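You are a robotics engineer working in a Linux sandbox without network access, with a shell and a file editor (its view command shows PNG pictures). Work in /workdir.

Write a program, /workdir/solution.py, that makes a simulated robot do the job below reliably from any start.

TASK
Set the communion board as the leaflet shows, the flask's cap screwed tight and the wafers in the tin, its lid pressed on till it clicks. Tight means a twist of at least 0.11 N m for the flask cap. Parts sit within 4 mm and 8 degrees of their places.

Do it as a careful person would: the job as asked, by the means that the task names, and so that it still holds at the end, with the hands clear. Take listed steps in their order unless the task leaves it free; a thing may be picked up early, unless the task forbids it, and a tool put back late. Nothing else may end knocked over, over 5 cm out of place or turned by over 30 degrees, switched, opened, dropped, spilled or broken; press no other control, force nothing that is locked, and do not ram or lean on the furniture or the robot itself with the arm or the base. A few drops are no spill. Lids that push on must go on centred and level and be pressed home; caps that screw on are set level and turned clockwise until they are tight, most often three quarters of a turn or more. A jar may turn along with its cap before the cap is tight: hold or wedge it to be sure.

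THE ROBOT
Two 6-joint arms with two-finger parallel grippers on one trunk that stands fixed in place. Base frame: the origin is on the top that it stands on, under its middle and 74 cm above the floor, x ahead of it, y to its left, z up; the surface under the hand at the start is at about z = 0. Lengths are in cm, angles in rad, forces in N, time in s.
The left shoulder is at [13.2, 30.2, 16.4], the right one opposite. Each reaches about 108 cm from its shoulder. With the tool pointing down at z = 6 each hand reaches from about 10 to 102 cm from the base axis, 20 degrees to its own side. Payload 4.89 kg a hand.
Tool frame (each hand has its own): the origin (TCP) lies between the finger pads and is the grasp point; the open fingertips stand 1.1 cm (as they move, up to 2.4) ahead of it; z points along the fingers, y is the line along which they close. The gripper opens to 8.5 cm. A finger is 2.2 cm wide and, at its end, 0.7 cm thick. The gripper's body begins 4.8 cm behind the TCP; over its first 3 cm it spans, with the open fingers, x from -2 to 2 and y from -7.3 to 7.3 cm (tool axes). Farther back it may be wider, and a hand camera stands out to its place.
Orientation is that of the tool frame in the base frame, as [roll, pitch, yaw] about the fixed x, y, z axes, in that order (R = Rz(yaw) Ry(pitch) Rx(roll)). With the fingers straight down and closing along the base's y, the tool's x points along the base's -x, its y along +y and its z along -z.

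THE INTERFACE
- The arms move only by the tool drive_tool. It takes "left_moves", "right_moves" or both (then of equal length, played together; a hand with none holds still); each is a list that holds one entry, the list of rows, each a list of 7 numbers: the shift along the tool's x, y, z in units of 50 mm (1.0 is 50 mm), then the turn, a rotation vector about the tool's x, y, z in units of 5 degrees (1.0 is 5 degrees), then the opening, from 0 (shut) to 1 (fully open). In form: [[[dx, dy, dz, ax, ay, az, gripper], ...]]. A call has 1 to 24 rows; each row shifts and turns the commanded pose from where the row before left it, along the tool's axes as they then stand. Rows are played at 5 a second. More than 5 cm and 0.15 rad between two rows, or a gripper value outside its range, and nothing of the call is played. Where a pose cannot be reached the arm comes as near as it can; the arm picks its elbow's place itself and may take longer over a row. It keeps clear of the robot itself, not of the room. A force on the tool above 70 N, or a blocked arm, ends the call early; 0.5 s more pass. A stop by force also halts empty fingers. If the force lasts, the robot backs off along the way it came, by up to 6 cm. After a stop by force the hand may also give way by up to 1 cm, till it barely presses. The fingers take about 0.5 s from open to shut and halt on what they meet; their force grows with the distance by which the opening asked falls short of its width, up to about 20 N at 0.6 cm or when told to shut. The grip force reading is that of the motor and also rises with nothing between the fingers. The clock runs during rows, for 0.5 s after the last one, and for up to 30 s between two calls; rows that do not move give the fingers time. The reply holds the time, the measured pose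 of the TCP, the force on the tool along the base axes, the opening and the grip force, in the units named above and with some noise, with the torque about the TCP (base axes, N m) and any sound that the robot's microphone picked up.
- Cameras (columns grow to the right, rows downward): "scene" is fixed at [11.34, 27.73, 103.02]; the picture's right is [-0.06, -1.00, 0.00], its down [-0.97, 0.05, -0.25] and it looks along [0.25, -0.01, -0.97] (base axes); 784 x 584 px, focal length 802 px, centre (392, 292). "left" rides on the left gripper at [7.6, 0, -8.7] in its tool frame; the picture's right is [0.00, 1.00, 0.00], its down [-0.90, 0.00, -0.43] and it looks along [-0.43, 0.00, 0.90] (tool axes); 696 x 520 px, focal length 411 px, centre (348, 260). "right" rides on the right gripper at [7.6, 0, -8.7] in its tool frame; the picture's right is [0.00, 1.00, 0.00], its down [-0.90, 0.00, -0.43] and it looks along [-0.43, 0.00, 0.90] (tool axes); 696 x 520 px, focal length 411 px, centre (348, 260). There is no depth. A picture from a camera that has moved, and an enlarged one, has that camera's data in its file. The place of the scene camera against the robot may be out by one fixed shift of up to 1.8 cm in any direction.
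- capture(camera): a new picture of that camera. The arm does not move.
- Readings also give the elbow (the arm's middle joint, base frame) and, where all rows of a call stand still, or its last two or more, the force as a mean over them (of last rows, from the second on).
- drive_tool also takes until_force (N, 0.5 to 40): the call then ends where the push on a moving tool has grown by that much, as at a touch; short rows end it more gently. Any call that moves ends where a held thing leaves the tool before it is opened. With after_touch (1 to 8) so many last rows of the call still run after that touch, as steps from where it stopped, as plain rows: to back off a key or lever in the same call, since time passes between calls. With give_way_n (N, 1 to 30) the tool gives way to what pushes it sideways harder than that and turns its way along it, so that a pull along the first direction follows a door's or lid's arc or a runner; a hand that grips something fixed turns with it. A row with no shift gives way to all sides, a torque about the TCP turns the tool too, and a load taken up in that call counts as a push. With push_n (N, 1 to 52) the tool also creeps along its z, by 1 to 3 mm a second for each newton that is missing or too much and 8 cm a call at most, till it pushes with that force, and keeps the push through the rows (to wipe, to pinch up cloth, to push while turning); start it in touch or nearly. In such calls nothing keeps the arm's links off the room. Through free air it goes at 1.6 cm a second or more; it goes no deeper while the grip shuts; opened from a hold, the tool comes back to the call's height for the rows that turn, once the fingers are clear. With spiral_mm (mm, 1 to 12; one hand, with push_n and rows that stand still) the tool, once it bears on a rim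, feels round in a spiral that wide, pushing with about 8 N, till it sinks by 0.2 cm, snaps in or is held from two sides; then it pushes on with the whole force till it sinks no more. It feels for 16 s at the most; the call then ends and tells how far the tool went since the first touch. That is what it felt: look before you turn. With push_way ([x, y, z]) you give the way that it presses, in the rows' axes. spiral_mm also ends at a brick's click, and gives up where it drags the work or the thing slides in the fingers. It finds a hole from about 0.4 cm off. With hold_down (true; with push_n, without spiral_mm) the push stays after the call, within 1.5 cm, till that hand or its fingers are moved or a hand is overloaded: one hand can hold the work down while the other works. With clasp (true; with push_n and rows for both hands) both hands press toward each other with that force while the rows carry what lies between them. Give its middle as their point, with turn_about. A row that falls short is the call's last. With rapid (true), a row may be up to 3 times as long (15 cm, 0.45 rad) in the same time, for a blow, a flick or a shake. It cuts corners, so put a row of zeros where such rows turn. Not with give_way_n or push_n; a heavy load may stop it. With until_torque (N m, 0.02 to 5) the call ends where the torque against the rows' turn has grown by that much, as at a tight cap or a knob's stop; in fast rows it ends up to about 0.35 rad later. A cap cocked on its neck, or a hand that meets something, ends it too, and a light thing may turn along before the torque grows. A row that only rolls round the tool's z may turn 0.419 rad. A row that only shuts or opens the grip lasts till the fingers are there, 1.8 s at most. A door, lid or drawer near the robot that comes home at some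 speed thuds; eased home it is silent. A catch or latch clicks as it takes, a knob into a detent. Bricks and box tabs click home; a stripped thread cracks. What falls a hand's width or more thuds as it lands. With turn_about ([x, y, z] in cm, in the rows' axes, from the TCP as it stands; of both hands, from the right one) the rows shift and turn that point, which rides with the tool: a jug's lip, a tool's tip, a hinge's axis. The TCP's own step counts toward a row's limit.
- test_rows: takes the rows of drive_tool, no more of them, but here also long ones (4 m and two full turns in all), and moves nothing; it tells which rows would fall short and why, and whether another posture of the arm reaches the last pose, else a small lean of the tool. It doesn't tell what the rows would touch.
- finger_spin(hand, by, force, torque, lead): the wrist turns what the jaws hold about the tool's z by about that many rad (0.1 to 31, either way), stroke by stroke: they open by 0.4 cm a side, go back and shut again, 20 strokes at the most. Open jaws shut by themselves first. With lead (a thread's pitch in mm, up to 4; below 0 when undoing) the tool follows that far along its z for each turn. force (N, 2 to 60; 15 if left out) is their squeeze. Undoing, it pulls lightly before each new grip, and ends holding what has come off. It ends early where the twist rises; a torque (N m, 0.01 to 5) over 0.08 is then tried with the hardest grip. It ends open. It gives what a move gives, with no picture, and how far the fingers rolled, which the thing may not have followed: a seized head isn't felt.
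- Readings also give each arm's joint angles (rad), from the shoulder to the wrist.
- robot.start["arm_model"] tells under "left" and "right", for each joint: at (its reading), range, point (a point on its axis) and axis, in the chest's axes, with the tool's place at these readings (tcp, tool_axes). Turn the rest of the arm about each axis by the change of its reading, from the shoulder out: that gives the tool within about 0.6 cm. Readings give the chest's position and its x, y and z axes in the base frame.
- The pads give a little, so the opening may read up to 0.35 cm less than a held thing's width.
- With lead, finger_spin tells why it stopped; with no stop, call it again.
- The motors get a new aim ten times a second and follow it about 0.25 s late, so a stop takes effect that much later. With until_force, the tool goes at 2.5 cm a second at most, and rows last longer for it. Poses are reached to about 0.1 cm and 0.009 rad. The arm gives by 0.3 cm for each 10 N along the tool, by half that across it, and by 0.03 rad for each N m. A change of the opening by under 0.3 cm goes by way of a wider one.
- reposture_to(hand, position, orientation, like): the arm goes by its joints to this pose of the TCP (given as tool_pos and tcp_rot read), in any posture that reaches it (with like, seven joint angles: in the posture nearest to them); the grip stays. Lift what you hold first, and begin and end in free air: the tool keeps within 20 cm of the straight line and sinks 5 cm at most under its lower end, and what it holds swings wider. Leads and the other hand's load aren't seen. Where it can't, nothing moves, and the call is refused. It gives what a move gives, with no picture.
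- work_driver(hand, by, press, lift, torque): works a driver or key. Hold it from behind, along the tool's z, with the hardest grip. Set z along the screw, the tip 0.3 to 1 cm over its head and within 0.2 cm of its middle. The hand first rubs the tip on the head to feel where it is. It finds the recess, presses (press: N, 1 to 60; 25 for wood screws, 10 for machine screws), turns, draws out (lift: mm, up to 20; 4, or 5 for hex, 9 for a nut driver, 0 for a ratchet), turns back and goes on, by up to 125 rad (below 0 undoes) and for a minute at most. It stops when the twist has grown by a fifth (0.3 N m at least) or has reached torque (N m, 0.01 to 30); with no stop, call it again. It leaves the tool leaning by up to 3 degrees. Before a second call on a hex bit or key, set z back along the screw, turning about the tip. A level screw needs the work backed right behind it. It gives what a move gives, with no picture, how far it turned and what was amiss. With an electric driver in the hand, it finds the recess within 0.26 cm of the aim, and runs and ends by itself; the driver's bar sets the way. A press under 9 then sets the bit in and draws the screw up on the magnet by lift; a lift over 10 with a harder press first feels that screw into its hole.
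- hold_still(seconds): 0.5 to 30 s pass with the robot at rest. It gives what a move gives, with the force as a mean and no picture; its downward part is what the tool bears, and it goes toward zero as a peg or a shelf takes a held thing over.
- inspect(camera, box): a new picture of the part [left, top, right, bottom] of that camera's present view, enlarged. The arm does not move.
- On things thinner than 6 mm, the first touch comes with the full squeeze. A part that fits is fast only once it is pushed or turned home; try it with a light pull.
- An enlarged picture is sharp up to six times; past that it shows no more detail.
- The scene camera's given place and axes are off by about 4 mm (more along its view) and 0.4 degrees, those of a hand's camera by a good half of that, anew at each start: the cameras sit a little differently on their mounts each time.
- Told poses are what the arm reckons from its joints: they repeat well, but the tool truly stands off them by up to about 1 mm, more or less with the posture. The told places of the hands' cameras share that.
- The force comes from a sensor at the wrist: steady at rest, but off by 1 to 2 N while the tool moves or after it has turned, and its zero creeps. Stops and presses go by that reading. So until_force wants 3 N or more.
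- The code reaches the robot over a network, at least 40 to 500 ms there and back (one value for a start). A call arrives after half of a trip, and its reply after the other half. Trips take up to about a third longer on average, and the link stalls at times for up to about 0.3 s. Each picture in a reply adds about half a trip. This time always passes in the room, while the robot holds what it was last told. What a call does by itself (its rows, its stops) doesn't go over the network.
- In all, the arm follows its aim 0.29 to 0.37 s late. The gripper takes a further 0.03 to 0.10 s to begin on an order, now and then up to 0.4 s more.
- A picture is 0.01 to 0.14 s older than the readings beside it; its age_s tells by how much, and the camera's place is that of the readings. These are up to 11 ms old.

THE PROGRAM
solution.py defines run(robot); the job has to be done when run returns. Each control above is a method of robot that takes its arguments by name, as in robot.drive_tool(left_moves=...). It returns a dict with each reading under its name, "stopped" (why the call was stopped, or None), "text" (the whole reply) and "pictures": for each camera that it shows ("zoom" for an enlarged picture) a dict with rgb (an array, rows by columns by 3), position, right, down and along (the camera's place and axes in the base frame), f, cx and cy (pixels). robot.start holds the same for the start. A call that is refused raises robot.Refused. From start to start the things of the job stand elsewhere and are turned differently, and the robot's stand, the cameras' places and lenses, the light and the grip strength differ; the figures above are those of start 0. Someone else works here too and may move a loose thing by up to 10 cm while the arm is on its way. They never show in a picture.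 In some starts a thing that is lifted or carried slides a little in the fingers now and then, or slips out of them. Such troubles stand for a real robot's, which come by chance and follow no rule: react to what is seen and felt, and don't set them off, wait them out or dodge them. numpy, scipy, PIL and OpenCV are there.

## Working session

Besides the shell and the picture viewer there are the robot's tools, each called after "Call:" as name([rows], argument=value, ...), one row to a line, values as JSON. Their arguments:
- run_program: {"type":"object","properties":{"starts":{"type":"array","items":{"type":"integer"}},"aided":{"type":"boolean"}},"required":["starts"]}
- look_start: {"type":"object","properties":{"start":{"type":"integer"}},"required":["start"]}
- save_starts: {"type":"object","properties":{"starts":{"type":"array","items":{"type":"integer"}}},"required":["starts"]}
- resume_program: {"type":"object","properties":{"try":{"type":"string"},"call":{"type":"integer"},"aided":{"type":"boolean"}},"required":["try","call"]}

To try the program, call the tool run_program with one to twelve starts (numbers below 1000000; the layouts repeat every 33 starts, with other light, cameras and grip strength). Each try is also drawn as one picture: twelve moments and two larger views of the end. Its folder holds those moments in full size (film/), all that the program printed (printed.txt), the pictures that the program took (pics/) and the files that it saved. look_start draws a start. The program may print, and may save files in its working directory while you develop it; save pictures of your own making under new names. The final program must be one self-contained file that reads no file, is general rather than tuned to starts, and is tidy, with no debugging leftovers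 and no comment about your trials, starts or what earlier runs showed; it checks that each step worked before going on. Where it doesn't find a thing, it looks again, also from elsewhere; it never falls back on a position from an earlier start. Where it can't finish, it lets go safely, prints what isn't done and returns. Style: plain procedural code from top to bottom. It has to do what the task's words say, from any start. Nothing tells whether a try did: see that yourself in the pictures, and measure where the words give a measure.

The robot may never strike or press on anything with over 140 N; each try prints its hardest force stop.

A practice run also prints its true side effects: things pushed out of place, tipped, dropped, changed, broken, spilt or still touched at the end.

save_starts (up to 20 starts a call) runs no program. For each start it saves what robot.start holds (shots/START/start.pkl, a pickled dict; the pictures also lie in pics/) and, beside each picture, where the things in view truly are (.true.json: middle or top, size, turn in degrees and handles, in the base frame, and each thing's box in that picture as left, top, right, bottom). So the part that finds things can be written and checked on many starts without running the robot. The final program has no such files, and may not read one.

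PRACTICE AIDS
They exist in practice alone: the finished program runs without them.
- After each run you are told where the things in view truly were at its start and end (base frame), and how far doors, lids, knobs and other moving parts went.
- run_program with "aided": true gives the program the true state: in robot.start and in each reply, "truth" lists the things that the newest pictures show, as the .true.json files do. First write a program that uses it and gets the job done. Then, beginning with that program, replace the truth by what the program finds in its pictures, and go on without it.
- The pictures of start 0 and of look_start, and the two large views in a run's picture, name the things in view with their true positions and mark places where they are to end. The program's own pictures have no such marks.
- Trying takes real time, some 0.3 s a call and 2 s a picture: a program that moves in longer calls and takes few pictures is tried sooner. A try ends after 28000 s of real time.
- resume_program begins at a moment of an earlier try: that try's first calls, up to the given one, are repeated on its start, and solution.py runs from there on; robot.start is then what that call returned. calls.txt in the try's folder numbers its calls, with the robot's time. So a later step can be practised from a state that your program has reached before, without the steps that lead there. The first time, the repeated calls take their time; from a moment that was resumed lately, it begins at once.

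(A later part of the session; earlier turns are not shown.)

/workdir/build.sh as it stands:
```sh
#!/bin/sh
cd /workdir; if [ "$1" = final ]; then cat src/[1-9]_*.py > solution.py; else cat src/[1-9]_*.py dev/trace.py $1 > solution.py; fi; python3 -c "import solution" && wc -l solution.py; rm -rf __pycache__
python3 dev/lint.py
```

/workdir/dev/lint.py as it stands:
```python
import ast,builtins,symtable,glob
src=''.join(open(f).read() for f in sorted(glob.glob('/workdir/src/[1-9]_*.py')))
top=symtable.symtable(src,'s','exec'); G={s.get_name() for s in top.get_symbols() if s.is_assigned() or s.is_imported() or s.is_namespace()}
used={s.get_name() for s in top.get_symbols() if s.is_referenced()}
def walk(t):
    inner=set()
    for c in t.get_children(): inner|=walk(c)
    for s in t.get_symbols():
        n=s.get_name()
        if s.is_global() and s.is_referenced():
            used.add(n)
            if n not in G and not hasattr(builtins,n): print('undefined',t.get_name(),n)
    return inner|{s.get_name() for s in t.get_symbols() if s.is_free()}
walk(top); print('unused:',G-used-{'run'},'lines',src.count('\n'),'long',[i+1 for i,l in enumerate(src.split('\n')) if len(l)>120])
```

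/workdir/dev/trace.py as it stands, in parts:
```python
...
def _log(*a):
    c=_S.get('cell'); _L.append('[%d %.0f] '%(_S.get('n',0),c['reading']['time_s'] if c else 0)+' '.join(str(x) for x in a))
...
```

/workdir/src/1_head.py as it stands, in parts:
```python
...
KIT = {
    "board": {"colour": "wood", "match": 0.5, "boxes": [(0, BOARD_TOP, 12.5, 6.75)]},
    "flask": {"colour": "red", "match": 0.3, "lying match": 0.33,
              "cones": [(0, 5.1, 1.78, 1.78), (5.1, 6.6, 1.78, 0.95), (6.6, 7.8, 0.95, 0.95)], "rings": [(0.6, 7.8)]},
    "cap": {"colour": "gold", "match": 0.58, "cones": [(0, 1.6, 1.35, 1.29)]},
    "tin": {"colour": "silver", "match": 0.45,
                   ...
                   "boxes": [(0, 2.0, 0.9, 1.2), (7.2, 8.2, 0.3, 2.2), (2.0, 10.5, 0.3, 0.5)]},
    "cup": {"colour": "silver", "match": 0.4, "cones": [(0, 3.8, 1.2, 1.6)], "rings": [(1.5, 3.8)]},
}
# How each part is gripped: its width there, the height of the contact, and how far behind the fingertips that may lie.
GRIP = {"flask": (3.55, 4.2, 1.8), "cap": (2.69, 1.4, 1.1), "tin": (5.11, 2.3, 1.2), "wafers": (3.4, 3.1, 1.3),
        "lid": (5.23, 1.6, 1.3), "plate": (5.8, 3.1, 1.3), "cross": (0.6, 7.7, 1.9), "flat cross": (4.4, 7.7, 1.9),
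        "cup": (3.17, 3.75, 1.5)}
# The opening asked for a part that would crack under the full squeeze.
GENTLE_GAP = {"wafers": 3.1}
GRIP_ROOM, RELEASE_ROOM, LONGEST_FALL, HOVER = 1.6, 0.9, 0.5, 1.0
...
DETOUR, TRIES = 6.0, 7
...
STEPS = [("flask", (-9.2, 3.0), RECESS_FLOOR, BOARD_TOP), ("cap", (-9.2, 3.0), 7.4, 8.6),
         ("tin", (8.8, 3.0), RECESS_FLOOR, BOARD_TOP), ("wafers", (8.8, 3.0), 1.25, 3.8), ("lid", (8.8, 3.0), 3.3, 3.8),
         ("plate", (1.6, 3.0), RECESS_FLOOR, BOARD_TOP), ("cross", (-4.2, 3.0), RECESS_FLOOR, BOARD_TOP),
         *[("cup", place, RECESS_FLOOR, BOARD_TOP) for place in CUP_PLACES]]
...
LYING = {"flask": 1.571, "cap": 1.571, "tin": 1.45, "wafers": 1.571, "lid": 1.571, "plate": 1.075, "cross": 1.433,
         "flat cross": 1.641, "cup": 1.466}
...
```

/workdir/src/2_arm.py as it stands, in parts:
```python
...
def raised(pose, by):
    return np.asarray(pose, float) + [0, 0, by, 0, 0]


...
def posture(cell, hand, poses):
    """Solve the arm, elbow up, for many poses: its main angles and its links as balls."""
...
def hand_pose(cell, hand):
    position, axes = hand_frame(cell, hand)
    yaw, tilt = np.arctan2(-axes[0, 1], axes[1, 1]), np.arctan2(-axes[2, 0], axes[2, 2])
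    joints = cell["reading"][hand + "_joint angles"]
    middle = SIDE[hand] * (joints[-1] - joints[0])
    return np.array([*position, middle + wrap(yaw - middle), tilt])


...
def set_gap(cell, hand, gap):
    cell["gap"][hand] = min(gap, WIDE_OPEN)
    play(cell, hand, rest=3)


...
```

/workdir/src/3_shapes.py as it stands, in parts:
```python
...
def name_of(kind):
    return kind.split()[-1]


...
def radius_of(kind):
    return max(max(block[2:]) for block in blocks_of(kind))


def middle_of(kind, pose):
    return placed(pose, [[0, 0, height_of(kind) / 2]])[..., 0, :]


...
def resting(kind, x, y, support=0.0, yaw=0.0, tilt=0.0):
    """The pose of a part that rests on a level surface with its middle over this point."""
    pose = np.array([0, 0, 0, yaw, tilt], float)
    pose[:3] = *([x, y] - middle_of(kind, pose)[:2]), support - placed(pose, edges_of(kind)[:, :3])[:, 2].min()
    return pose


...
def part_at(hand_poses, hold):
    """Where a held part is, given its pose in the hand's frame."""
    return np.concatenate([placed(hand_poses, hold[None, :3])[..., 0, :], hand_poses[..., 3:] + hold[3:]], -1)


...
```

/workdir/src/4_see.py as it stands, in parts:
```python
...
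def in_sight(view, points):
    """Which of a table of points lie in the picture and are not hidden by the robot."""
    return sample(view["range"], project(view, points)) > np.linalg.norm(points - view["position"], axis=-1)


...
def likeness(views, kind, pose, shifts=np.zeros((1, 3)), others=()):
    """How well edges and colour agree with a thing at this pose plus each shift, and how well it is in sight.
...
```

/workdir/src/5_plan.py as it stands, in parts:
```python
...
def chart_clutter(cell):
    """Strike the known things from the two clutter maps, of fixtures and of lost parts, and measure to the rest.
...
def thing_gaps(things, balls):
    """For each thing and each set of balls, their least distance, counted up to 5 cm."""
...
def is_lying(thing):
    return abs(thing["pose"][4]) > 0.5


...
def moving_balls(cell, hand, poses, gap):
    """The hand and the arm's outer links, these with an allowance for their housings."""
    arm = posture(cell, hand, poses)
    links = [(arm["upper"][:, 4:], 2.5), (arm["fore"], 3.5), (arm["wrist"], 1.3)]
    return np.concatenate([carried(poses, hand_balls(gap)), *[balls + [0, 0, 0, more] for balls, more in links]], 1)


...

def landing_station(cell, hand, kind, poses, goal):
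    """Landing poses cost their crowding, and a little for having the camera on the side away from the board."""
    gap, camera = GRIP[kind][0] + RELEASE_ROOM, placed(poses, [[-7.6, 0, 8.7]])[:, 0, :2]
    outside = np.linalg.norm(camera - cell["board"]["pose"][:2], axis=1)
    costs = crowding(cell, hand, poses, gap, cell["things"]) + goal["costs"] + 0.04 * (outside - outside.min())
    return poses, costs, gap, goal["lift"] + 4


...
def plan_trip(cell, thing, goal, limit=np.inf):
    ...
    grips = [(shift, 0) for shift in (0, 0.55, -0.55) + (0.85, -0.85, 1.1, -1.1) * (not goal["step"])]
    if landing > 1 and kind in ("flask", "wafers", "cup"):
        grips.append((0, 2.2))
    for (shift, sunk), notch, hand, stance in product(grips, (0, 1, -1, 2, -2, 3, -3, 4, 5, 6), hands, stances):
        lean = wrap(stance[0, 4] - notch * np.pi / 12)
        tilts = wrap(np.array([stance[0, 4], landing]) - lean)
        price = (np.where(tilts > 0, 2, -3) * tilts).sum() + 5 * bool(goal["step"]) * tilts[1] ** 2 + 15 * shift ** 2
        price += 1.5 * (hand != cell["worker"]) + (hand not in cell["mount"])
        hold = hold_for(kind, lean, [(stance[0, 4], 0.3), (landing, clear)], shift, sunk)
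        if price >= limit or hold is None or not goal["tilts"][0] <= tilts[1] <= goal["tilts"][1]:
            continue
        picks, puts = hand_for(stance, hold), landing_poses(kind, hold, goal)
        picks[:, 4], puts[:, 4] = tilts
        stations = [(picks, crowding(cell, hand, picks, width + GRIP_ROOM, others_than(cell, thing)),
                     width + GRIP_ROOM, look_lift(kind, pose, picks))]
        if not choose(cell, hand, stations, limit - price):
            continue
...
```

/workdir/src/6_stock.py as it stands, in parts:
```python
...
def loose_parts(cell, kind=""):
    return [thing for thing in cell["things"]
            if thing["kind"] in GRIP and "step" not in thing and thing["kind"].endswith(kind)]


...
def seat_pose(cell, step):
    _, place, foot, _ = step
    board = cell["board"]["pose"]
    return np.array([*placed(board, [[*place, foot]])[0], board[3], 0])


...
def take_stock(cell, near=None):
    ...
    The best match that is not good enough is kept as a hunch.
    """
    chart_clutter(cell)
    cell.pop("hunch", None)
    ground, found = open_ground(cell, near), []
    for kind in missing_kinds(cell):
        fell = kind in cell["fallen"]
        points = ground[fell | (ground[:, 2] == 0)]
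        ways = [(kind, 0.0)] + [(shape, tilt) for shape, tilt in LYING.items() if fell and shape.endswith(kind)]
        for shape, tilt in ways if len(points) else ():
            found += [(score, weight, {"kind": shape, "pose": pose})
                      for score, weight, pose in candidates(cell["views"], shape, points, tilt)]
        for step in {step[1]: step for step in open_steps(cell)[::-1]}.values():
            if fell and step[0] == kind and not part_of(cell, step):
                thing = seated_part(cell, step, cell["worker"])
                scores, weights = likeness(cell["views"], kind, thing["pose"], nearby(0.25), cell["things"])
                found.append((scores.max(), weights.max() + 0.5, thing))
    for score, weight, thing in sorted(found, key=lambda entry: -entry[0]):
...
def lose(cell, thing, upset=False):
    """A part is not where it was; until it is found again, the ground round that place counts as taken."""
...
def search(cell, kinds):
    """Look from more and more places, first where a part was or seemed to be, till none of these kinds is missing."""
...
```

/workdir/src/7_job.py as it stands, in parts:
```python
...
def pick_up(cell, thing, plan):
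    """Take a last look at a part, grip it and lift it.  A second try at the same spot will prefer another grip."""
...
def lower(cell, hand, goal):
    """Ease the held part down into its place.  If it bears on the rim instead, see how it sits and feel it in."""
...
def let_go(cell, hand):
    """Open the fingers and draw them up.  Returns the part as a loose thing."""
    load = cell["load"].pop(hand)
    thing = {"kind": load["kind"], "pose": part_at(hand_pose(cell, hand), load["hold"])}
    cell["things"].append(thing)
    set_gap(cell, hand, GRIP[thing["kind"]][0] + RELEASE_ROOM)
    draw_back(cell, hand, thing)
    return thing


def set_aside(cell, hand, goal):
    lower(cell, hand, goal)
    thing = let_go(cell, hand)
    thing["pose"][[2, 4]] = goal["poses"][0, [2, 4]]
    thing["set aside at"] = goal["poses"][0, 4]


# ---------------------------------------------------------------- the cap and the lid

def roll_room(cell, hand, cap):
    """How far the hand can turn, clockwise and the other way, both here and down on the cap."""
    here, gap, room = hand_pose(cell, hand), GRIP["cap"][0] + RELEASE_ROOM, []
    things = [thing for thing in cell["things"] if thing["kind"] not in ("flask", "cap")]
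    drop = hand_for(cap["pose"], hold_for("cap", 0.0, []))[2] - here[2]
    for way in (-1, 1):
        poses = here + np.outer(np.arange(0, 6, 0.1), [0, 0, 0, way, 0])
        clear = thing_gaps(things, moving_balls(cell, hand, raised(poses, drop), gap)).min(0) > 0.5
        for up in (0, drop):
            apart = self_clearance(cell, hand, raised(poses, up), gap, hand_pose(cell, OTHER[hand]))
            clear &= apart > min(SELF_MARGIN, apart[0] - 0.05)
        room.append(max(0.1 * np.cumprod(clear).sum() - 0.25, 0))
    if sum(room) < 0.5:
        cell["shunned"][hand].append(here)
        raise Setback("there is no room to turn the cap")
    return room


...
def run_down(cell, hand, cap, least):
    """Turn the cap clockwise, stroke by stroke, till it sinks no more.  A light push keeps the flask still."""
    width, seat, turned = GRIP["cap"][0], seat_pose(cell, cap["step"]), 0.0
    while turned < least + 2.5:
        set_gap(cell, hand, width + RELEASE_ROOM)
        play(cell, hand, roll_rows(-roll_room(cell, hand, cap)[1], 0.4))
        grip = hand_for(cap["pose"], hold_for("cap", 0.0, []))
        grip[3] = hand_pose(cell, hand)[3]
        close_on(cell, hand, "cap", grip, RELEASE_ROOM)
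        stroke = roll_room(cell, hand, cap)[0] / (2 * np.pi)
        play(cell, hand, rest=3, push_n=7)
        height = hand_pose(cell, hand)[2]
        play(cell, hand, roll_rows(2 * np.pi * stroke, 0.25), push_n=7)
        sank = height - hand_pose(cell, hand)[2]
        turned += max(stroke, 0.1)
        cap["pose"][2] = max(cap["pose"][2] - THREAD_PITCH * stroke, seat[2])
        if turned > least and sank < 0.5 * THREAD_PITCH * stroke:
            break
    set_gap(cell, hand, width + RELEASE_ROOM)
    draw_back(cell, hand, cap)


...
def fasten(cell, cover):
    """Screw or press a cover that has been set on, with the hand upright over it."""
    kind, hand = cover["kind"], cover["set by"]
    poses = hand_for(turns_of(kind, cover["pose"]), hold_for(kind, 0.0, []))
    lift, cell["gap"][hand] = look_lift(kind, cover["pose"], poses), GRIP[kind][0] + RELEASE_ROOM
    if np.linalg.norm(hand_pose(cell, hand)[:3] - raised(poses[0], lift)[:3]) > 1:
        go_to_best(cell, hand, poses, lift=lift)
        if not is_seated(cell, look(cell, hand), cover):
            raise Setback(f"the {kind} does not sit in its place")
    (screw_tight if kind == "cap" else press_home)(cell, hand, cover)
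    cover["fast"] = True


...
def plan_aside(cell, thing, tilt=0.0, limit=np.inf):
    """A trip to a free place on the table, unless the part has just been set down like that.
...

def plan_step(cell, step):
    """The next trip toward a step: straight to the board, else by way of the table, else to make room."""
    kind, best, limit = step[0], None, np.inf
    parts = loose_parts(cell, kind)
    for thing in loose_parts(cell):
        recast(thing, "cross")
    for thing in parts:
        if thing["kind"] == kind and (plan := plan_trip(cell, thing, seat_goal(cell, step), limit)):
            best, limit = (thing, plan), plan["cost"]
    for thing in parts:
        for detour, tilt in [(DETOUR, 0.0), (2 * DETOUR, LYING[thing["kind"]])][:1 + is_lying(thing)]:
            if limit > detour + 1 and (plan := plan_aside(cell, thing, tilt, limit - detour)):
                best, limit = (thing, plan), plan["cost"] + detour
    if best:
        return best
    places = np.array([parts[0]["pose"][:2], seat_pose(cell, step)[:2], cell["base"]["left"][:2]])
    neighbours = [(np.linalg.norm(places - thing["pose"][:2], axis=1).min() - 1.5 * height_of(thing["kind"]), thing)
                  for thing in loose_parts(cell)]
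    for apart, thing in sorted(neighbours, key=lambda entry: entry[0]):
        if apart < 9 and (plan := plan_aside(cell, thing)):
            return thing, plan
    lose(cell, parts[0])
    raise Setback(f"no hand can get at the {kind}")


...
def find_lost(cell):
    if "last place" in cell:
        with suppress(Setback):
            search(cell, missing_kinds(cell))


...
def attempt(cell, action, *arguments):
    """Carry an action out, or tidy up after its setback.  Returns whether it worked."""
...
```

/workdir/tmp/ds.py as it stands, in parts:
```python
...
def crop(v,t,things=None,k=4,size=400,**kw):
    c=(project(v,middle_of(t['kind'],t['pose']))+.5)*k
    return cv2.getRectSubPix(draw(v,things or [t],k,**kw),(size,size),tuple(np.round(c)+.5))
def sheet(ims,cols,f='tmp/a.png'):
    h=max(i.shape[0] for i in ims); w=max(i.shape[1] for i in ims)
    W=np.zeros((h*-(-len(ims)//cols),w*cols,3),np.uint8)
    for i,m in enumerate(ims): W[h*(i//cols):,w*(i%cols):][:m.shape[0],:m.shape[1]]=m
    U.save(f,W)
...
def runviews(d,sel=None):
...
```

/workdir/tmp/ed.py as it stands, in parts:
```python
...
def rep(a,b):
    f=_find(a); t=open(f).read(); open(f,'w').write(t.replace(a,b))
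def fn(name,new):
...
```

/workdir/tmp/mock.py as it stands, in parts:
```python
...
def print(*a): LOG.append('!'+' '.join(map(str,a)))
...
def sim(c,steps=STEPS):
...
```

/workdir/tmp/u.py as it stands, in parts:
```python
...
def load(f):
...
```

```bash
cd /workdir; grep -B4 -A26 "SETBACK the plate slipped" runs/043_start2040/log.txt | grep -v "': 25}" | cut -c1-170; cat > tmp/q.py <<'E'
exec(open('tmp/ds.py').read())
import re
c=int(re.search(r'\[(\d+) \d+\] !! SETBACK the plate slipped',open('runs/043_start2040/log.txt').read())[1])
V=runviews('runs/043_start2040',lambda p:c<=p['call']<=c+32)
ims=[]
t=dict(kind='plate',pose=resting('plate',36.3,35.4,0,0,np.pi))
for v in V:
    if in_sight(v,t['pose'][None,None,:3])[0,0]:
        print(v['call'],v['position'],likeness([v],'plate',t['pose']))
        ims.append(crop(v,t,k=2 if v['position'][2]>25 else 1,size=260))
sheet(ims[:8],4)
E
python3 tmp/q.py
```

```text
[285 444]   hold G plate [ 0.  0. -0.  0.  0.] 0.66 gap 5.75
[290 446]     l {} [42.99, 33.05, 13.7] F [0.2, -0.3, 0.1] Tz 0.0 g 0.0 the held thing left the tool  
[290 450] !! SETBACK the plate slipped out of the fingers
[295 457]   see board [ 0.03 -0.02 -0.01  0.  ] 0.84/1.5 
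[295 457]   see cap [-0.09  0.07  0.    0.  ] 0.82/1.3 
[295 457]   see lid [ 0.02  0.06 -0.   -0.  ] 0.84/1.2 
[295 457] == do_step ('plate', (1.6, 3.0), 0.8, 2.4)
[298 461]    cand plate 0.00 0.61/2.2(36,35)
[298 461]    cand plate 1.07 0.53/1.4(50,41) 0.48/1.3(50,43) 0.38/2.2(37,36)
[298 461] stock 3.9s 2 views plate[36.3  35.14 -0.   -0.    0.  ] missing []
[298 461] plan 0.2s plate[36.3  35.14 -0.   -0.    0.  ] left cost 1.8 pick [36.3  35.14  3.72  0.26  0.  ] park 0.00 
[301 469]   see plate [-0.86  0.07 -0.    0.  ] 0.30/2.2 NO
[301 469]   see cup [0. 0. 0. 0.] 0.00/0.0 NO
[301 469] !! SETBACK the plate did not show where last seen
[301 469] == do_step ('plate', (1.6, 3.0), 0.8, 2.4)
[304 472]    cand plate 0.00 0.52/3.8(36,35) 0.14/1.5(52,33)
[304 472]    cand plate 1.07 0.50/3.9(38,35) 0.31/1.0(49,19) 0.25/1.1(51,44)
[304 472] stock 3.7s 2 views plate[35.84 35.2  -0.    0.02  0.  ] missing []
[304 472] plan 0.1s plate[35.84 35.2  -0.    0.02  0.  ] left cost 1.8 pick [35.84 35.2   3.72  0.28  0.  ] park 0.00 
[307 479]   see plate [-0.42  0.    0.    0.  ] 0.30/2.2 NO
[307 479]   see cup [0. 0. 0. 0.] 0.00/0.0 NO
[307 479] !! SETBACK the plate did not show where last seen
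[307 479] == do_step ('plate', (1.6, 3.0), 0.8, 2.4)
[310 482]    cand plate 0.00 0.51/3.8(36,35) 0.15/1.4(52,33)
[310 482]    cand plate 1.07 0.50/3.8(38,36) 0.31/1.0(49,18) 0.28/1.1(51,42)
[310 482] stock 3.7s 2 views plate[37.62 36.21  1.41  3.65  1.08] missing []
[310 482] plan 0.9s plate[37.62 36.21  1.41  3.65  1.08] right cost 8.0 pick [34.97 34.72  3.42  6.79 -0.52] park 2.88 
[318 504]   see plate [0.02 0.01 0.   0.  ] 0.25/2.2 NO
[318 504]   see cup [0. 0. 0. 0.] 0.00/0.0 NO
298 [35.232 32.264 32.627] (array([0.688]), array([1.943]))
301 [28.755 33.281 15.865] (array([0.618]), array([2.25]))
304 [28.695 33.678 32.576] (array([0.625]), array([1.844]))
307 [28.353 33.271 15.996] (array([0.617]), array([2.25]))
310 [28.185 33.635 32.506] (array([0.595]), array([1.836]))
318 [25.151 29.431 13.393] (array([0.608]), array([2.25]))
321 [33.538 29.626 32.649] (array([0.7]), array([1.876]))
```

View /workdir/tmp/a.png

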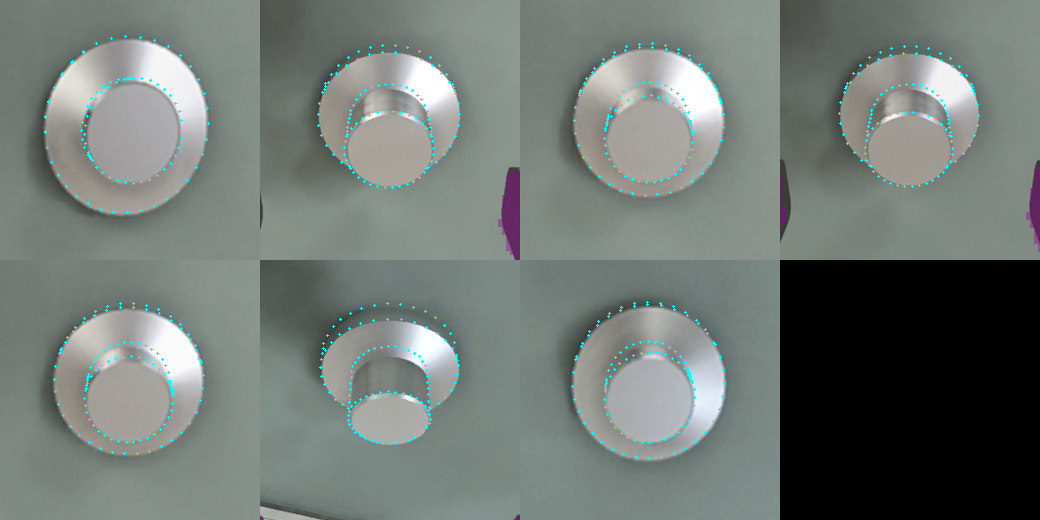

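```bash
cd /workdir && ls dev; cat tmp/mock.py; cat tmp/ed.py; sed -n 1,5p runs/043_start2040/calls.txt | cut -c1-200; sed -n 288,297p runs/043_start2040/calls.txt | cut -c1-160
```

```text
collect.py
exp.py
lint.py
trace.py
xlib.py
# planner-only mock: perfect arm, no vision
exec(open('tmp/ds.py').read())
import copy
class Ref(Exception): pass
class Mock:
    Refused=Ref
    def __init__(s,cell): s.c=cell; s.r=dict(cell['reading']); s.minself=9; s.low=9
    def test_rows(s,**k): return {'text':''}
    def drive_tool(s,**k):
        h='left' if 'left_moves' in k else 'right'; r=dict(s.r); p=np.array(r[h+'_tool_pos'],float); R=Rotation.from_euler('xyz',r[h+'_tcp_rot']).as_matrix()
        for row in k[h+'_moves'][0]:
            if np.linalg.norm(row[:3])>1.001 or (np.linalg.norm(row[3:6])>1.72 and np.abs(row[:5]).max()>0): raise Ref('long row')
            p=p+R@np.array(row[:3])*5; R=R@Rotation.from_rotvec(np.array(row[3:6])*5,degrees=True).as_matrix(); r['time_s']+=.2
        A=R@TOOL_TO_HAND; pose=np.array([*p,np.arctan2(-A[0,1],A[1,1]),np.arctan2(-A[2,0],A[2,2])]); a=posture(s.c,h,pose[None])
        r[h+'_tool_pos']=p; r[h+'_tcp_rot']=Rotation.from_matrix(R).as_euler('xyz'); r[h+'_joint angles']=[-SIDE[h]*a['heading'][0],0,0,0,0,0,SIDE[h]*a['roll'][0]]
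        r[h+'_finger_gap']=max(row[6]*8.5,s.width if row[6]==0 or abs(row[6]*8.5-3.1)<1e-6 else 0); r['stopped']=None; r['text']=''; r['time_s']+=.7; s.r=r; return r
_close=close_on
def close_on(cell,hand,kind,*a): cell['robot'].width=GRIP[kind][0]; _close(cell,hand,kind,*a)
def look(cell,hand): return None
def check_surroundings(*a): pass
def check_hold(*a): pass
def recognise(cell,view,thing,extra=()): return thing['pose'],True,True
def calibrate(cell,hand):
    for roll,z in ((2.1,16),(0,14),(-2.1,16)): look_with(cell,hand,cell['board']['pose'],z,roll)
    cell['mount'][hand]=np.zeros(6)
def screw_tight(cell,hand,cap): cap['pose'][2]=7.4; LOG.append('roll%.1f'%sum(roll_room(cell,hand,cap)))
def press_home(*a): pass
def search(cell,kinds): cell.pop('last place',None); raise Setback('search')
_ps=plan_step
def plan_step(cell,step):
    t,p=_ps(cell,step); LOG.append('%s:%s%.0f%s%s'%(t['kind'][:3],p['hand'][0],p['cost'],'' if p['goal']['step'] else 'A','' if p['hand']=='left' or p['park'][3]>2.8 else '@%.1f'%p['park'][3])); return t,p
def print(*a): LOG.append('!'+' '.join(map(str,a)))
import builtins; say=builtins.print
def state(d):
    P=pickle.load(open(d+'/data.pkl','rb')); c=next((p for p in P if p['by']=='pick_up'),P[-1])['cell']; c['mount'].pop('left',0)
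    c['reading']=P[0]['cell']['reading']; c.update(views=[],seen={t['kind'] for t in c['things']},doubted=set(),shunned={h:[] for h in SIDE},worker='right'); c['first heading']=heading_of(c,'left'); fixcell(c)
    return c
def sim(c,steps=STEPS):
    global LOG; LOG=[]; c['robot']=Mock(c); chart_clutter(c); tries={s[1]:4 for s in STEPS}; bars_left_arm(c) and attempt(c,gather)
    while st:=[s for s in open_steps(c) if tries[s[1]] and s in steps]:
        if not attempt(c,do_step,st[0]): tries[st[0][1]]-=1
    return [s[0] for s in open_steps(c) if s in steps]
def latest(): 
    D={}
    for d in sorted(glob.glob('runs/*_start*')):
        if int(d[5:8])>=16 and glob.glob(d+'/log.txt') and 'hold G' in open(d+'/log.txt').read(): D[int(d.split('start')[1])%33]=d
    return dict(sorted(D.items()))
if __name__=='__main__':
    for s,d in latest().items():
        if sys.argv[1:] and str(s) not in sys.argv[1:]: continue
        c=state(d); t=time.time(); u=sim(c); attempt(c,check_board); withdraw(c); say(s,u,'%.0fs'%(time.time()-t),*LOG)
import re,glob
def _find(s):
    r=[f for f in glob.glob('src/[1-9]_*.py')+['dev/trace.py'] if s in open(f).read()]
    assert len(r)==1,(s,r); assert open(r[0]).read().count(s)==1,(s,'many'); return r[0]
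def rep(a,b):
    f=_find(a); t=open(f).read(); open(f,'w').write(t.replace(a,b))
def fn(name,new):
    f=_find('\ndef %s('%name); t=open(f).read(); i=t.index('\ndef %s('%name)+1
    m=re.search(r'\n\n\n',t[i:]); j=i+m.start() if m else len(t.rstrip('\n'))
    new=new.strip('\n'); open(f,'w').write(t[:i]+new+t[j:] if new else t[:i-3]+t[j:])
1 0.2 s test_rows
2 0.3 s test_rows
3 4.0 s drive_tool
4 4.1 s test_rows
5 9.3 s drive_tool
288 445.8 s test_rows
289 446.0 s test_rows
290 449.6 s drive_tool
291 451.5 s drive_tool
292 453.2 s drive_tool
293 453.6 s test_rows
294 456.9 s drive_tool
295 457.0 s capture
296 457.9 s test_rows
297 461.1 s drive_tool
```

```bash
cd /workdir && python3 - <<'E'
exec(open('tmp/ed.py').read())
rep('''"rings": [(1.5, 3.8)]},
}
''','''"rings": [(1.5, 3.8)]},
    "upturned tin": {"colour": "silver", "match": 0.5,
                     "cones": [(0, 0.55, 2.3, 2.3), (0.55, 0.95, 2.55, 2.55), (0.95, 3.0, 2.27, 2.27)]},
    "upturned plate": {"colour": "silver", "match": 0.5, "cones": [(0, 0.9, 2.9, 2.9), (0.9, 3.3, 1.6, 1.6)]},
    "upturned cup": {"colour": "silver", "match": 0.5, "cones": [(0, 3.8, 1.6, 1.2)]},
}
UPTURNED = [kind for kind in KIT if kind.startswith("upturned")]
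''')
rep('''        "cup": (3.17, 3.75, 1.5)}''','''        "cup": (3.17, 3.75, 1.5),
        "upturned tin": (4.54, 2.5, 1.0), "upturned plate": (3.2, 2.7, 1.0), "upturned cup": (2.75, 2.9, 1.0)}''')
rep('''        ways = [(kind, 0.0)] + [(shape, tilt) for shape, tilt in LYING.items() if fell and shape.endswith(kind)]
''','''        ways = [*LYING.items(), *[(shape, 0.0) for shape in UPTURNED]]
        ways = [(kind, 0.0)] + [(shape, tilt) for shape, tilt in ways if fell and name_of(shape) == kind]
''')
rep('''def landing_station(cell''','''def release_gap(kind):
    return (2 * radius_of(kind) if kind in UPTURNED else GRIP[kind][0]) + RELEASE_ROOM


def landing_station(cell''')
rep('gap, camera = GRIP[kind][0] + RELEASE_ROOM, placed','gap, camera = release_gap(kind), placed')
rep('set_gap(cell, hand, GRIP[thing["kind"]][0] + RELEASE_ROOM)','set_gap(cell, hand, release_gap(thing["kind"]))')
rep('hand_pose(cell, hand), GRIP["cap"][0] + RELEASE_ROOM, []','hand_pose(cell, hand), release_gap("cap"), []')
rep('poses), GRIP[kind][0] + RELEASE_ROOM','poses), release_gap(kind)')
rep('''    width, seat, turned = GRIP["cap"][0], seat_pose(cell, cap["step"]), 0.0
    while turned < least + 2.5:
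        set_gap(cell, hand, width + RELEASE_ROOM)''','''    seat, turned = seat_pose(cell, cap["step"]), 0.0
    while turned < least + 2.5:
        set_gap(cell, hand, release_gap("cap"))''')
rep('''    set_gap(cell, hand, width + RELEASE_ROOM)
    draw_back''','''    set_gap(cell, hand, release_gap("cap"))
    draw_back''')
rep('[(stance[0, 4], 0.3), (landing, clear)]','[(stance[0, 4], 1.1 if kind in UPTURNED else 0.3), (landing, clear)]')
fn('set_aside','''
def set_aside(cell, hand, goal):
    """Put the held part on the table.  An upturned part that has been laid down is from then on a lying one."""
    lower(cell, hand, goal)
    thing = let_go(cell, hand)
    kind, pose = thing["kind"], thing["pose"]
    pose[[2, 4]] = goal["poses"][0, [2, 4]]
    thing["set aside at"] = pose[4]
    if kind in UPTURNED and is_lying(thing):
        kind, middle = name_of(kind), middle_of(kind, pose)
        thing.update(kind=kind, pose=resting(kind, *middle[:2], yaw=pose[3] + np.pi * (pose[4] > 0), tilt=LYING[kind]))
''')
rep('''def plan_step(cell, step):''','''def detours(thing):
    """The tilts at which a part may be put on the table on its way to the board, each with its cost."""
    if thing["kind"] in UPTURNED:
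        lying = np.pi - LYING[name_of(thing["kind"])]
        return [(DETOUR, -lying), (DETOUR, lying), (3 * DETOUR, 0.0)]
    return [(DETOUR, 0.0)] + [(2 * DETOUR, LYING[thing["kind"]])] * int(is_lying(thing))


def plan_step(cell, step):''')
rep('''in [(DETOUR, 0.0), (2 * DETOUR, LYING[thing["kind"]])][:1 + is_lying(thing)]:''','''in detours(thing):''')
E
./build.sh; cat > tmp/q.py <<'E'
__name__='x'; exec(open('tmp/mock.py').read())
P=pickle.load(open('runs/043_start2040/data.pkl','rb'))
for kind,xy in [('plate',(36.3,35.4)),('plate',(44,8)),('plate',(22,40)),('cup',(36.3,35.4)),('cup',(15,15)),('tin',(36.3,35.4))]:
    c=copy.deepcopy([p for p in P if p['call']==301][0]['cell']); c['views']=[]; c['clutter']=c['clutter'].astype(float); c['clutter'][1]=0
    if kind=='tin': c['things']=[t for t in c['things'] if t['kind'] not in('tin','lid','wafers')]
    c['things']=[t for t in c['things'] if t['kind'] not in ('plate',kind) and ('step' in t or t['kind']=='board' or np.linalg.norm(t['pose'][:2]-xy)>6)]+[dict(kind='upturned '+kind,pose=np.array([*xy,0,0,0.]))]
    t=time.time(); u=sim(c,[s for s in STEPS if s[0]==kind][:1]); say(kind,xy,u,'%.0fs'%(time.time()-t),*LOG)
E
python3 tmp/q.py
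```

```text
1891 solution.py
unused: set() lines 1831 long []
plate (36.3, 35.4) [] 4s upt:l8A pla:l8A pla:l4
plate (44, 8) [] 5s upt:l8A pla:r6A pla:r3
plate (22, 40) [] 5s upt:l8A pla:l8A pla:l4
cup (36.3, 35.4) [] 5s upt:l12A cup:l3A cup:l11
cup (15, 15) [] 2s upt:l8A cup:r10
tin (36.3, 35.4) [] 4s upt:l7A tin:r8A tin:r3
```

```bash
cd /workdir && cat > dev/h1.py <<'E'

def _flip(cell,kind):
    th=min(loose_parts(cell,kind),key=lambda t:abs(t['pose'][1]-25))
    plan=plan_aside(cell,th,LYING[kind]) or plan_aside(cell,th,-LYING[kind]); pick_up(cell,th,plan); set_aside(cell,plan['hand'],plan['goal'])
    th=cell['things'][-1]; lose(cell,th,True); find_lost(cell); th=cell['things'][-1]
    m=middle_of(kind,th['pose']); th.update(kind='upturned '+kind,pose=resting('upturned '+kind,*m[:2],0,th['pose'][3]+np.pi,np.pi-th['pose'][4]))
    KIT['upturned '+kind]['match']=.3
    plan=plan_aside(cell,th,0.0); _log('flip',plan and plan['pick']); pick_up(cell,th,plan); set_aside(cell,plan['hand'],plan['goal'])
    KIT['upturned '+kind]['match']=.5
    lose(cell,cell['things'][-1],True)
_hf=hold_for
def hold_for(kind,lean,ends,*a):
    if kind in UPTURNED and abs(ends[0][0])>1: ends=[(ends[0][0],.3),ends[1]]
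    return _hf(kind,lean,ends,*a)
def _run(robot):
    P=_pk.load(open('/workdir/runs/043_start2040/data.pkl','rb'))
    cell=[p for p in P if p['call']==295][0]['cell']
    cell.update(robot=robot,reading={**cell['reading'],**robot.start},views=[],tints={},clutter=cell['clutter'].astype(float)); chart_clutter(cell)
    attempt(cell,check_board)
    any(attempt(cell,do_step,STEPS[5]) for _ in range(3))
    attempt(cell,_flip,'cup')
    attempt(cell,find_lost)
    keep=[t for t in loose_parts(cell,'cup') if t['kind']=='cup']
    for t in keep: t['step']=('cup',(99,99),0,0)
    globals()['set_board']=lambda c,p:c['board'].update(pose=p*[1,1,1,1,0])
    any(attempt(cell,do_step,STEPS[7]) for _ in range(3))
E
./build.sh dev/h1.py
```

```text
1917 solution.py
unused: set() lines 1831 long []
```

Call:
resume_program(try="043_start2040", call=294, aided=true)

```text
start 2040: the program ran to its end; ended at 897 s after 284 calls; force stops 0; side effects: none; picture: runs/044_start2040/film.png
truly, at the start (base frame, cm): communion board middle [30.0, 14.5, 1.2], turned -90.0 degrees; communion cup middle [46.6, 10.4, 1.9], turned 132.0 degrees; communion cup middle [47.9, -3.0, 1.9], turned 49.0 degrees; communion cup middle [42.0, 1.4, 1.9], turned 26.0 degrees; juice flask middle [40.9, 28.5, 3.9], turned -178.0 degrees; bread tin middle [27.8, 41.4, 1.5], turned 82.0 degrees; wafer pack middle [17.7, 22.2, 1.7], turned 127.0 degrees; footed plate middle [42.2, 49.0, 1.7], turned -16.0 degrees; brass cross middle [48.0, 24.4, 5.3], turned 134.0 degrees; flask cap middle [28.1, 49.2, 0.8], turned 51.0 degrees; tin lid middle [39.8, 35.9, 0.9], turned -141.0 degrees; marker leaflet middle [61.9, -18.0, 13.3], turned -90.0 degrees; ink cartridge middle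 [41.5, -7.2, 5.0], turned -90.0 degrees; communion leaflet middle [61.6, 30.6, 13.3], turned -90.0 degrees; ink cartridge middle [41.5, -12.8, 5.0], turned -90.0 degrees; cartridge block middle [41.5, -10.0, 1.4], turned -90.0 degrees
truly, at the end (base frame, cm): communion board middle [30.0, 14.5, 1.2], turned -90.0 degrees; communion cup middle [25.7, 22.9, 2.7], turned 149.0 degrees; communion cup middle [46.6, 10.4, 1.9], turned 132.0 degrees; communion cup middle [47.9, -3.0, 1.9], turned 49.0 degrees; juice flask middle [33.0, 23.8, 4.7], turned 129.0 degrees; footed plate middle [33.1, 13.0, 2.5], turned -60.0 degrees; brass cross middle [48.0, 24.4, 5.3], turned 134.0 degrees; flask cap middle [33.0, 23.8, 8.2], turned -114.0 degrees; tin lid middle [33.0, 5.8, 4.1], turned -156.0 degrees; filling stand middle [29.0, -9.0, 1.9], turned -90.0 degrees; communion leaflet middle [61.6, 30.6, 13.3], turned -90.0 degrees; cartridge block middle [41.5, -10.0, 1.4], turned -90.0 degrees; ink cartridge middle [41.5, -12.8, 5.0], turned -90.0 degrees
Setback: a short move was stopped.
```

```bash
cd /workdir; grep -v "landing\|see board\|0.00/0.0" runs/044_start2040/log.txt | awk '!/: 25}/ || /touch|left the/' | cut -c1-170
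```

```text
[0 457] == check_board
[3 460]   see cap [-0.1   0.07  0.   -0.  ] 0.82/1.3 
[3 460]   see lid [ 0.02  0.07 -0.    0.  ] 0.83/1.2 
[3 460] == do_step ('plate', (1.6, 3.0), 0.8, 2.4)
[6 464]    cand plate 0.00 0.70/2.1(36,35)
[6 464]    cand plate 1.07 0.53/1.4(50,41) 0.47/1.3(50,43) 0.38/1.7(49,17)
[6 464]    cand upturned plate 0.00 0.85/2.1(36,35)
[6 464] stock 3.6s 2 views upturned plate[36.38 35.39  0.   -0.01 -0.  ] missing []
[6 464] plan 0.5s upturned plate[36.38 35.39  0.   -0.01 -0.  ] left cost 8.5 pick [36.39 36.34  3.65  4.7  -0.79] park 0.00 ASIDE
[10 476]   see upturned plate [-0.03  0.1  -0.    0.  ] 0.59/2.2 
[13 477]     l {'until_force': 6} [36.42, 36.39, 3.62] F [-0.2, -1.0, -0.2] Tz 0.06 g 4.81   
[18 485]   hold G upturned plate [ 0.  -0.1 -0.   0.   0. ] 0.51 gap 3.15
[24 493]   hold C upturned plate [-0.06  0.   -0.19  0.    0.  ] 0.45 gap 3.15
[28 498]   hold C upturned plate [-0.01  0.   -0.05  0.    0.  ] 0.50 gap 3.15
[30 499]     l {'until_force': 25} [14.12, 17.44, 2.7] F [-0.1, 0.1, -1.4] Tz -0.03 g 3.15 touch  
[30 500] !! SETBACK a short move was stopped
[37 509]   hold C upturned plate [0.18 0.   0.03 0.   0.  ] 0.46 gap 3.15
[41 513]   hold C upturned plate [-0.  0.  0.  0.  0.] 0.46 gap 3.15
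[45 517]     l {'until_force': 4} [11.09, 12.4, 3.74] F [0.4, -0.2, 0.4] Tz 0.0 g 3.15 touch  
[51 530]   see cap [-0.09  0.07  0.   -0.  ] 0.82/1.3 
[51 530]   see lid [ 0.03  0.06 -0.    0.  ] 0.84/1.2 
[51 530] == do_step ('plate', (1.6, 3.0), 0.8, 2.4)
[51 530] plan 1.0s upturned plate[ 9.93 12.02  0.   -2.75  0.  ] right cost 12.3 pick [10.79 13.15  3.08  0.92  1.31] park 2.88 ASIDE
[59 549]   see upturned plate [ 0.13  0.13 -0.   -0.  ] 0.67/2.0 
[62 551]     r {'until_force': 6} [10.94, 13.23, 3.13] F [-0.5, 0.4, -0.3] Tz 0.1 g 4.88   
[67 558]   hold G upturned plate [-0.01  0.05 -0.05  0.    0.  ] 0.67 gap 3.13
[78 571]   hold C upturned plate [-0.03  0.   -0.04  0.    0.  ] 0.55 gap 3.13
[80 574]   hold C upturned plate [-0.  0.  0.  0.  0.] 0.56 gap 3.13
[84 578]     r {'until_force': 4} [3.78, 20.81, 2.77] F [-0.5, -0.6, 2.7] Tz 0.03 g 3.13   
[86 583] plan 1.9s plate[ 3.35 20.58  1.41  3.53  1.07] left cost 10.8 pick [ 0.54 19.44  3.42  3.53  0.52] park 0.00 
[95 609]   see plate [-0.16  0.21 -0.   -0.03] 0.51/2.2 
[98 611]     l {'until_force': 6} [0.38, 19.67, 3.44] F [0.8, 0.2, -0.7] Tz 0.01 g 7.43   
[103 619]   hold G plate [-0.13 -0.1  -0.07  0.    0.  ] 0.45 gap 5.73
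[109 628]   hold C plate [ 0.07  0.   -0.16  0.    0.  ] 0.72 gap 5.73
[113 633]   hold C plate [-0.03  0.   -0.04  0.    0.  ] 0.70 gap 5.73
[119 645]   hold C plate [0. 0. 0. 0. 0.] 0.72 gap 5.73
[123 650]   hold C plate [ 0.09  0.   -0.05  0.    0.  ] 0.71 gap 5.73
[127 654]     l {'until_force': 4} [33.32, 13.19, 4.76] F [0.8, -0.6, 0.1] Tz -0.09 g 5.73 touch  
[130 661]   see plate [-0.02 -0.05  0.   -0.  ] 0.78/1.5 
[130 661] == _flip cup
[135 674]   see cup [-0.02 -0.13 -0.   -0.01] 0.71/2.2 
[138 676]     l {'until_force': 6} [18.03, 31.3, 5.15] F [0.0, 0.4, 0.9] Tz 0.01 g 4.76   
[143 683]   hold G cup [ 0.04 -0.   -0.03  0.    0.  ] 0.72 gap 3.13
[150 695]   hold C cup [-0.18  0.   -0.24  0.    0.  ] 0.57 gap 3.13
[154 699]   hold C cup [-0.04  0.    0.03  0.    0.  ] 0.63 gap 3.13
[158 703]     l {'until_force': 4} [10.48, 17.58, 2.5] F [0.9, 0.0, 2.6] Tz 0.09 g 3.13   
[167 720]    cand cup 0.00 0.32/3.0(8,19) 0.27/0.5(1,38) 0.19/0.6(11,38) 0.14/0.8(24,2) 0.14/0.9(-8,1) 0.14/0.7(26,-0)
[167 720]    cand cup 1.47 0.73/3.3(7,21) 0.32/0.8(9,38) 0.30/0.3(-2,39) 0.24/0.5(8,39) 0.21/0.5(4,39) 0.20/0.9(-1,4)
[167 720]    cand upturned cup 0.00 0.35/0.4(11,38) 0.32/3.0(9,20) 0.22/0.2(-1,3)
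[167 720] stock 3.7s 2 views cup[ 6.78 21.14  1.19  5.51  1.47] missing []
[167 720] flip [ 6.75 21.17  2.91 11.8  -0.52]
[175 742]   see upturned cup [ 0.16  0.03 -0.   -0.  ] 0.56/2.2 
[178 743]     r {'until_force': 6} [6.93, 21.24, 2.9] F [0.3, -0.8, -0.3] Tz 0.03 g 4.32   
[180 748]   hold G upturned cup [ 0.04  0.05 -0.03  0.    0.  ] 0.79 gap 2.76
[187 756]   hold C upturned cup [-0.02  0.   -0.05  0.    0.  ] 0.73 gap 2.76
[191 761]   hold C upturned cup [ 0.  0. -0.  0.  0.] 0.68 gap 2.76
[195 764]     r {'until_force': 4} [3.65, 14.62, 3.67] F [0.8, -0.3, 1.2] Tz -0.07 g 2.76 touch  
[197 770] == find_lost
[204 782]    cand cup 0.00 0.45/0.7(5,-4) 0.37/3.0(2,14) 0.30/1.0(5,-7)
[204 782]    cand cup 1.47 0.42/0.4(7,-5) 0.36/0.8(3,-8) 0.31/3.2(-0,14) 0.18/0.3(6,-4) 0.16/0.6(24,28) 0.12/1.1(1,3)
[204 782]    cand upturned cup 0.00 0.71/3.0(2,14) 0.33/0.8(5,-4) 0.21/1.0(5,-7)
[204 782] stock 2.4s 2 views upturned cup[ 2.11 14.03 -0.    0.   -0.  ] missing []
[204 782] == do_step ('cup', (-8.4, -4.2), 0.8, 2.4)
[204 782] plan 0.3s upturned cup[ 2.11 14.03 -0.    0.   -0.  ] right cost 6.7 pick [ 3.57 14.88  3.35  0.53  1.31] park 2.88 ASIDE
[212 796]   see upturned cup [-0.07 -0.03  0.    0.  ] 0.44/2.2 
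[215 798]     r {'until_force': 6} [3.53, 14.76, 3.34] F [-0.6, 0.3, -0.3] Tz 0.08 g 4.39   
[218 802]   hold G upturned cup [-0.    0.05  0.    0.    0.  ] 0.72 gap 2.81
[224 812]   hold C upturned cup [ 0.   -0.05  0.    0.    0.  ] 0.67 gap 2.76
[226 814]   hold C upturned cup [0. 0. 0. 0. 0.] 0.73 gap 2.76
[230 818]     r {'until_force': 4} [15.39, 13.48, 2.93] F [-0.6, -0.2, 0.3] Tz 0.05 g 2.76 touch  
[232 823] plan 1.1s cup[15.29 13.72  1.19 -1.18  1.47] right cost 4.9 pick [16.85  9.97  2.85  1.97 -0.26] park 2.88 ASIDE
[236 833]   see cup [-0.38 -0.1   0.   -0.01] 0.62/2.2 
[239 835]     r {'until_force': 6} [16.5, 9.78, 2.91] F [-0.2, -0.3, 0.9] Tz 0.01 g 4.71   
[244 842]   hold G cup [ 0.   -0.05 -0.    0.    0.  ] 0.60 gap 3.13
[250 851]   hold C cup [ 0.05  0.05 -0.02  0.    0.  ] 0.72 gap 3.13
[254 855]   hold C cup [ 0.    0.05 -0.    0.    0.  ] 0.68 gap 3.13
[257 858]     r {'until_force': 4} [12.93, 20.87, 4.23] F [0.3, 0.1, 0.5] Tz -0.05 g 3.13 touch  
[259 864] plan 0.1s cup[12.01 20.02  0.    0.79  0.  ] right cost 1.3 pick [12.01 20.02  4.6   1.05  0.  ] park 2.88 
[262 869]   see cup [ 0.07 -0.02 -0.    0.01] 0.68/2.2 
[265 870]     r {'until_force': 6} [12.1, 20.05, 4.56] F [0.7, 0.4, 0.7] Tz 0.0 g 4.76   
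[270 877]   hold G cup [ 0.1 -0.  -0.   0.   0. ] 0.70 gap 3.15
[275 883]   hold C cup [ 0.    0.05 -0.05  0.    0.  ] 0.70 gap 3.08
[277 885]   hold C cup [ 0.  0. -0.  0.  0.] 0.78 gap 3.08
[281 890]     r {'until_force': 4} [25.85, 22.93, 5.45] F [1.1, 0.1, 1.2] Tz -0.01 g 3.08 touch  
[284 897]   see cup [-0.09  0.01  0.    0.  ] 0.88/1.5 
[284 897] peak MB 191 cpu 42 limits (-1, -1) (-1, -1)
```

```bash
cd /workdir && sed -n '/^\[24 /,/^\[37 /p' runs/044_start2040/log.txt | cut -c1-170; grep -n "touch" runs/04[1-3]*/log.txt | grep ": 25}" | cut -c1-150 | head; cat > tmp/q.py <<'E'
exec(open('tmp/ds.py').read())
import os
d='runs/044_start2040'
print(sorted(os.listdir(d+'/pics'))[:8],os.listdir(d+'/film'))
P=pickle.load(open(d+'/data.pkl','rb'))
for p in P:
    if p['call'] in (18,24,28,37,41,78,80):
        c=p['cell']; h=p['cam']; here=hand_pose(c,h); pose=part_at(here,c['load'][h]['hold'])
        print(p['call'],here,'est',middle_of('upturned plate',pose),np.degrees(pose[4]),[(t['centre'],t['tilt']) for t in p['truth'] if 'plate' in t['name']])
        if p['call']==28:
            b=moving_balls(c,h,raised(here,-.6)[None],3.2)[0]; i=np.argsort(b[:,2]-b[:,3])[:4]; print(b[i]); print(posture(c,h,here[None])['wrist'][0]); print(thing_gaps(c['things'],b[None]).T,[t['kind'] for t in c['things']]); print(c['reading'][h+'_joint angles'])
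E
python3 tmp/q.py
```

```text
[24 493]   hold C upturned plate [-0.06  0.   -0.19  0.    0.  ] 0.45 gap 3.15
[25 493]     l {'until_force': 25} [14.03, 17.49, 3.31] F [-0.7, 0.5, -0.3] Tz -0.07 g 3.15   
[26 495]     l {'until_force': 25} [14.15, 17.49, 3.29] F [0.1, 0.0, -0.5] Tz 0.0 g 3.15   
[27 496]     l {'until_force': 25} [14.14, 17.5, 3.28] F [0.0, -0.2, -0.7] Tz 0.0 g 3.15   
[28 498]   hold C upturned plate [-0.01  0.   -0.05  0.    0.  ] 0.50 gap 3.15
[29 498]     l {'until_force': 25} [14.08, 17.37, 2.71] F [0.2, 0.5, 0.1] Tz 0.02 g 3.15   
[30 499]     l {'until_force': 25} [14.12, 17.44, 2.7] F [-0.1, 0.1, -1.4] Tz -0.03 g 3.15 touch  
[30 500] !! SETBACK a short move was stopped
[37 509]   hold C upturned plate [0.18 0.   0.03 0.   0.  ] 0.46 gap 3.15
['337_left.json', '337_left.png', '341_left.json', '341_left.png', '345_left.json', '345_left.png', '353_left.json', '353_left.png'] ['04_164s.png', '10_792s.png', '07_370s.png', '05_211s.png', '06_297s.png', '08_512s.png', '00_0s.png', '01_39s.png', '03_112s.png', '02_71s.png', '09_709s.png', '11_897s.png']
18 [36.42  36.49   3.73  -1.583 -0.786] est [36.408 35.496  1.651] -0.03566335300212931 [([36.3, 35.4, 1.7], 180)]
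24 [14.01  17.8    5.2   -1.574  1.281] est [13.916 20.102  5.316] 118.39698808976928 [([14.0, 20.1, 5.2], 61)]
28 [14.14  17.5    3.28  -1.575  1.282] est [14.052 20.002  3.398] 118.45525501810586 [([14.2, 19.8, 3.3], 61)]
[[16.068 19.168  1.399  0.4  ]
 [12.228 19.186  1.399  0.4  ]
 [12.224 18.295  1.664  0.4  ]
 [16.064 18.277  1.664  0.4  ]]
[[25.923  3.496 19.667  4.   ]
 [22.709  1.951 19.667  4.   ]
 [19.494  0.406 19.667  4.   ]
 [16.279 -1.138 19.667  4.   ]
 [12.538 -2.588 20.616  4.   ]
 [13.081 -3.719 16.818  4.   ]
 [13.624 -4.85  13.02   4.   ]
 [14.168 -5.981  9.222  4.   ]
 [14.023 -7.615 10.741  4.   ]
 [14.043 -3.301  9.459  4.   ]
 [14.063  1.012  8.178  4.   ]]
[[2.91 5.   5.   5.   5.   5.   5.   5.   5.   5.   5.   5.  ]] ['board', 'cup', 'cup', 'cup', 'cup', 'cross', 'flask', 'cap', 'tin', 'wafers', 'lid']
[1.122, 0.548, 0.0, 2.023, 1.319, 2.004, -0.133]
37 [11.07  12.3    7.06  -2.747 -0.789] est [ 9.997 11.961  4.764] -0.2067612642901035 [([10.0, 12.0, 5.0], 180)]
41 [11.22  12.32   4.97  -2.748 -0.791] est [10.051 11.943  2.827] -0.3215013611399735 [([10.2, 12.0, 2.9], 180)]
78 [ 3.8   20.69   5.92   3.537 -0.756] est [ 2.035 19.899  5.283] -118.31561433431449 [([2.0, 19.9, 5.3], 62)]
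80 [ 3.77  20.79   4.05   3.537 -0.756] est [ 2.005 19.999  3.363] -118.31561433431449 [([2.0, 20.0, 3.4], 62)]
```

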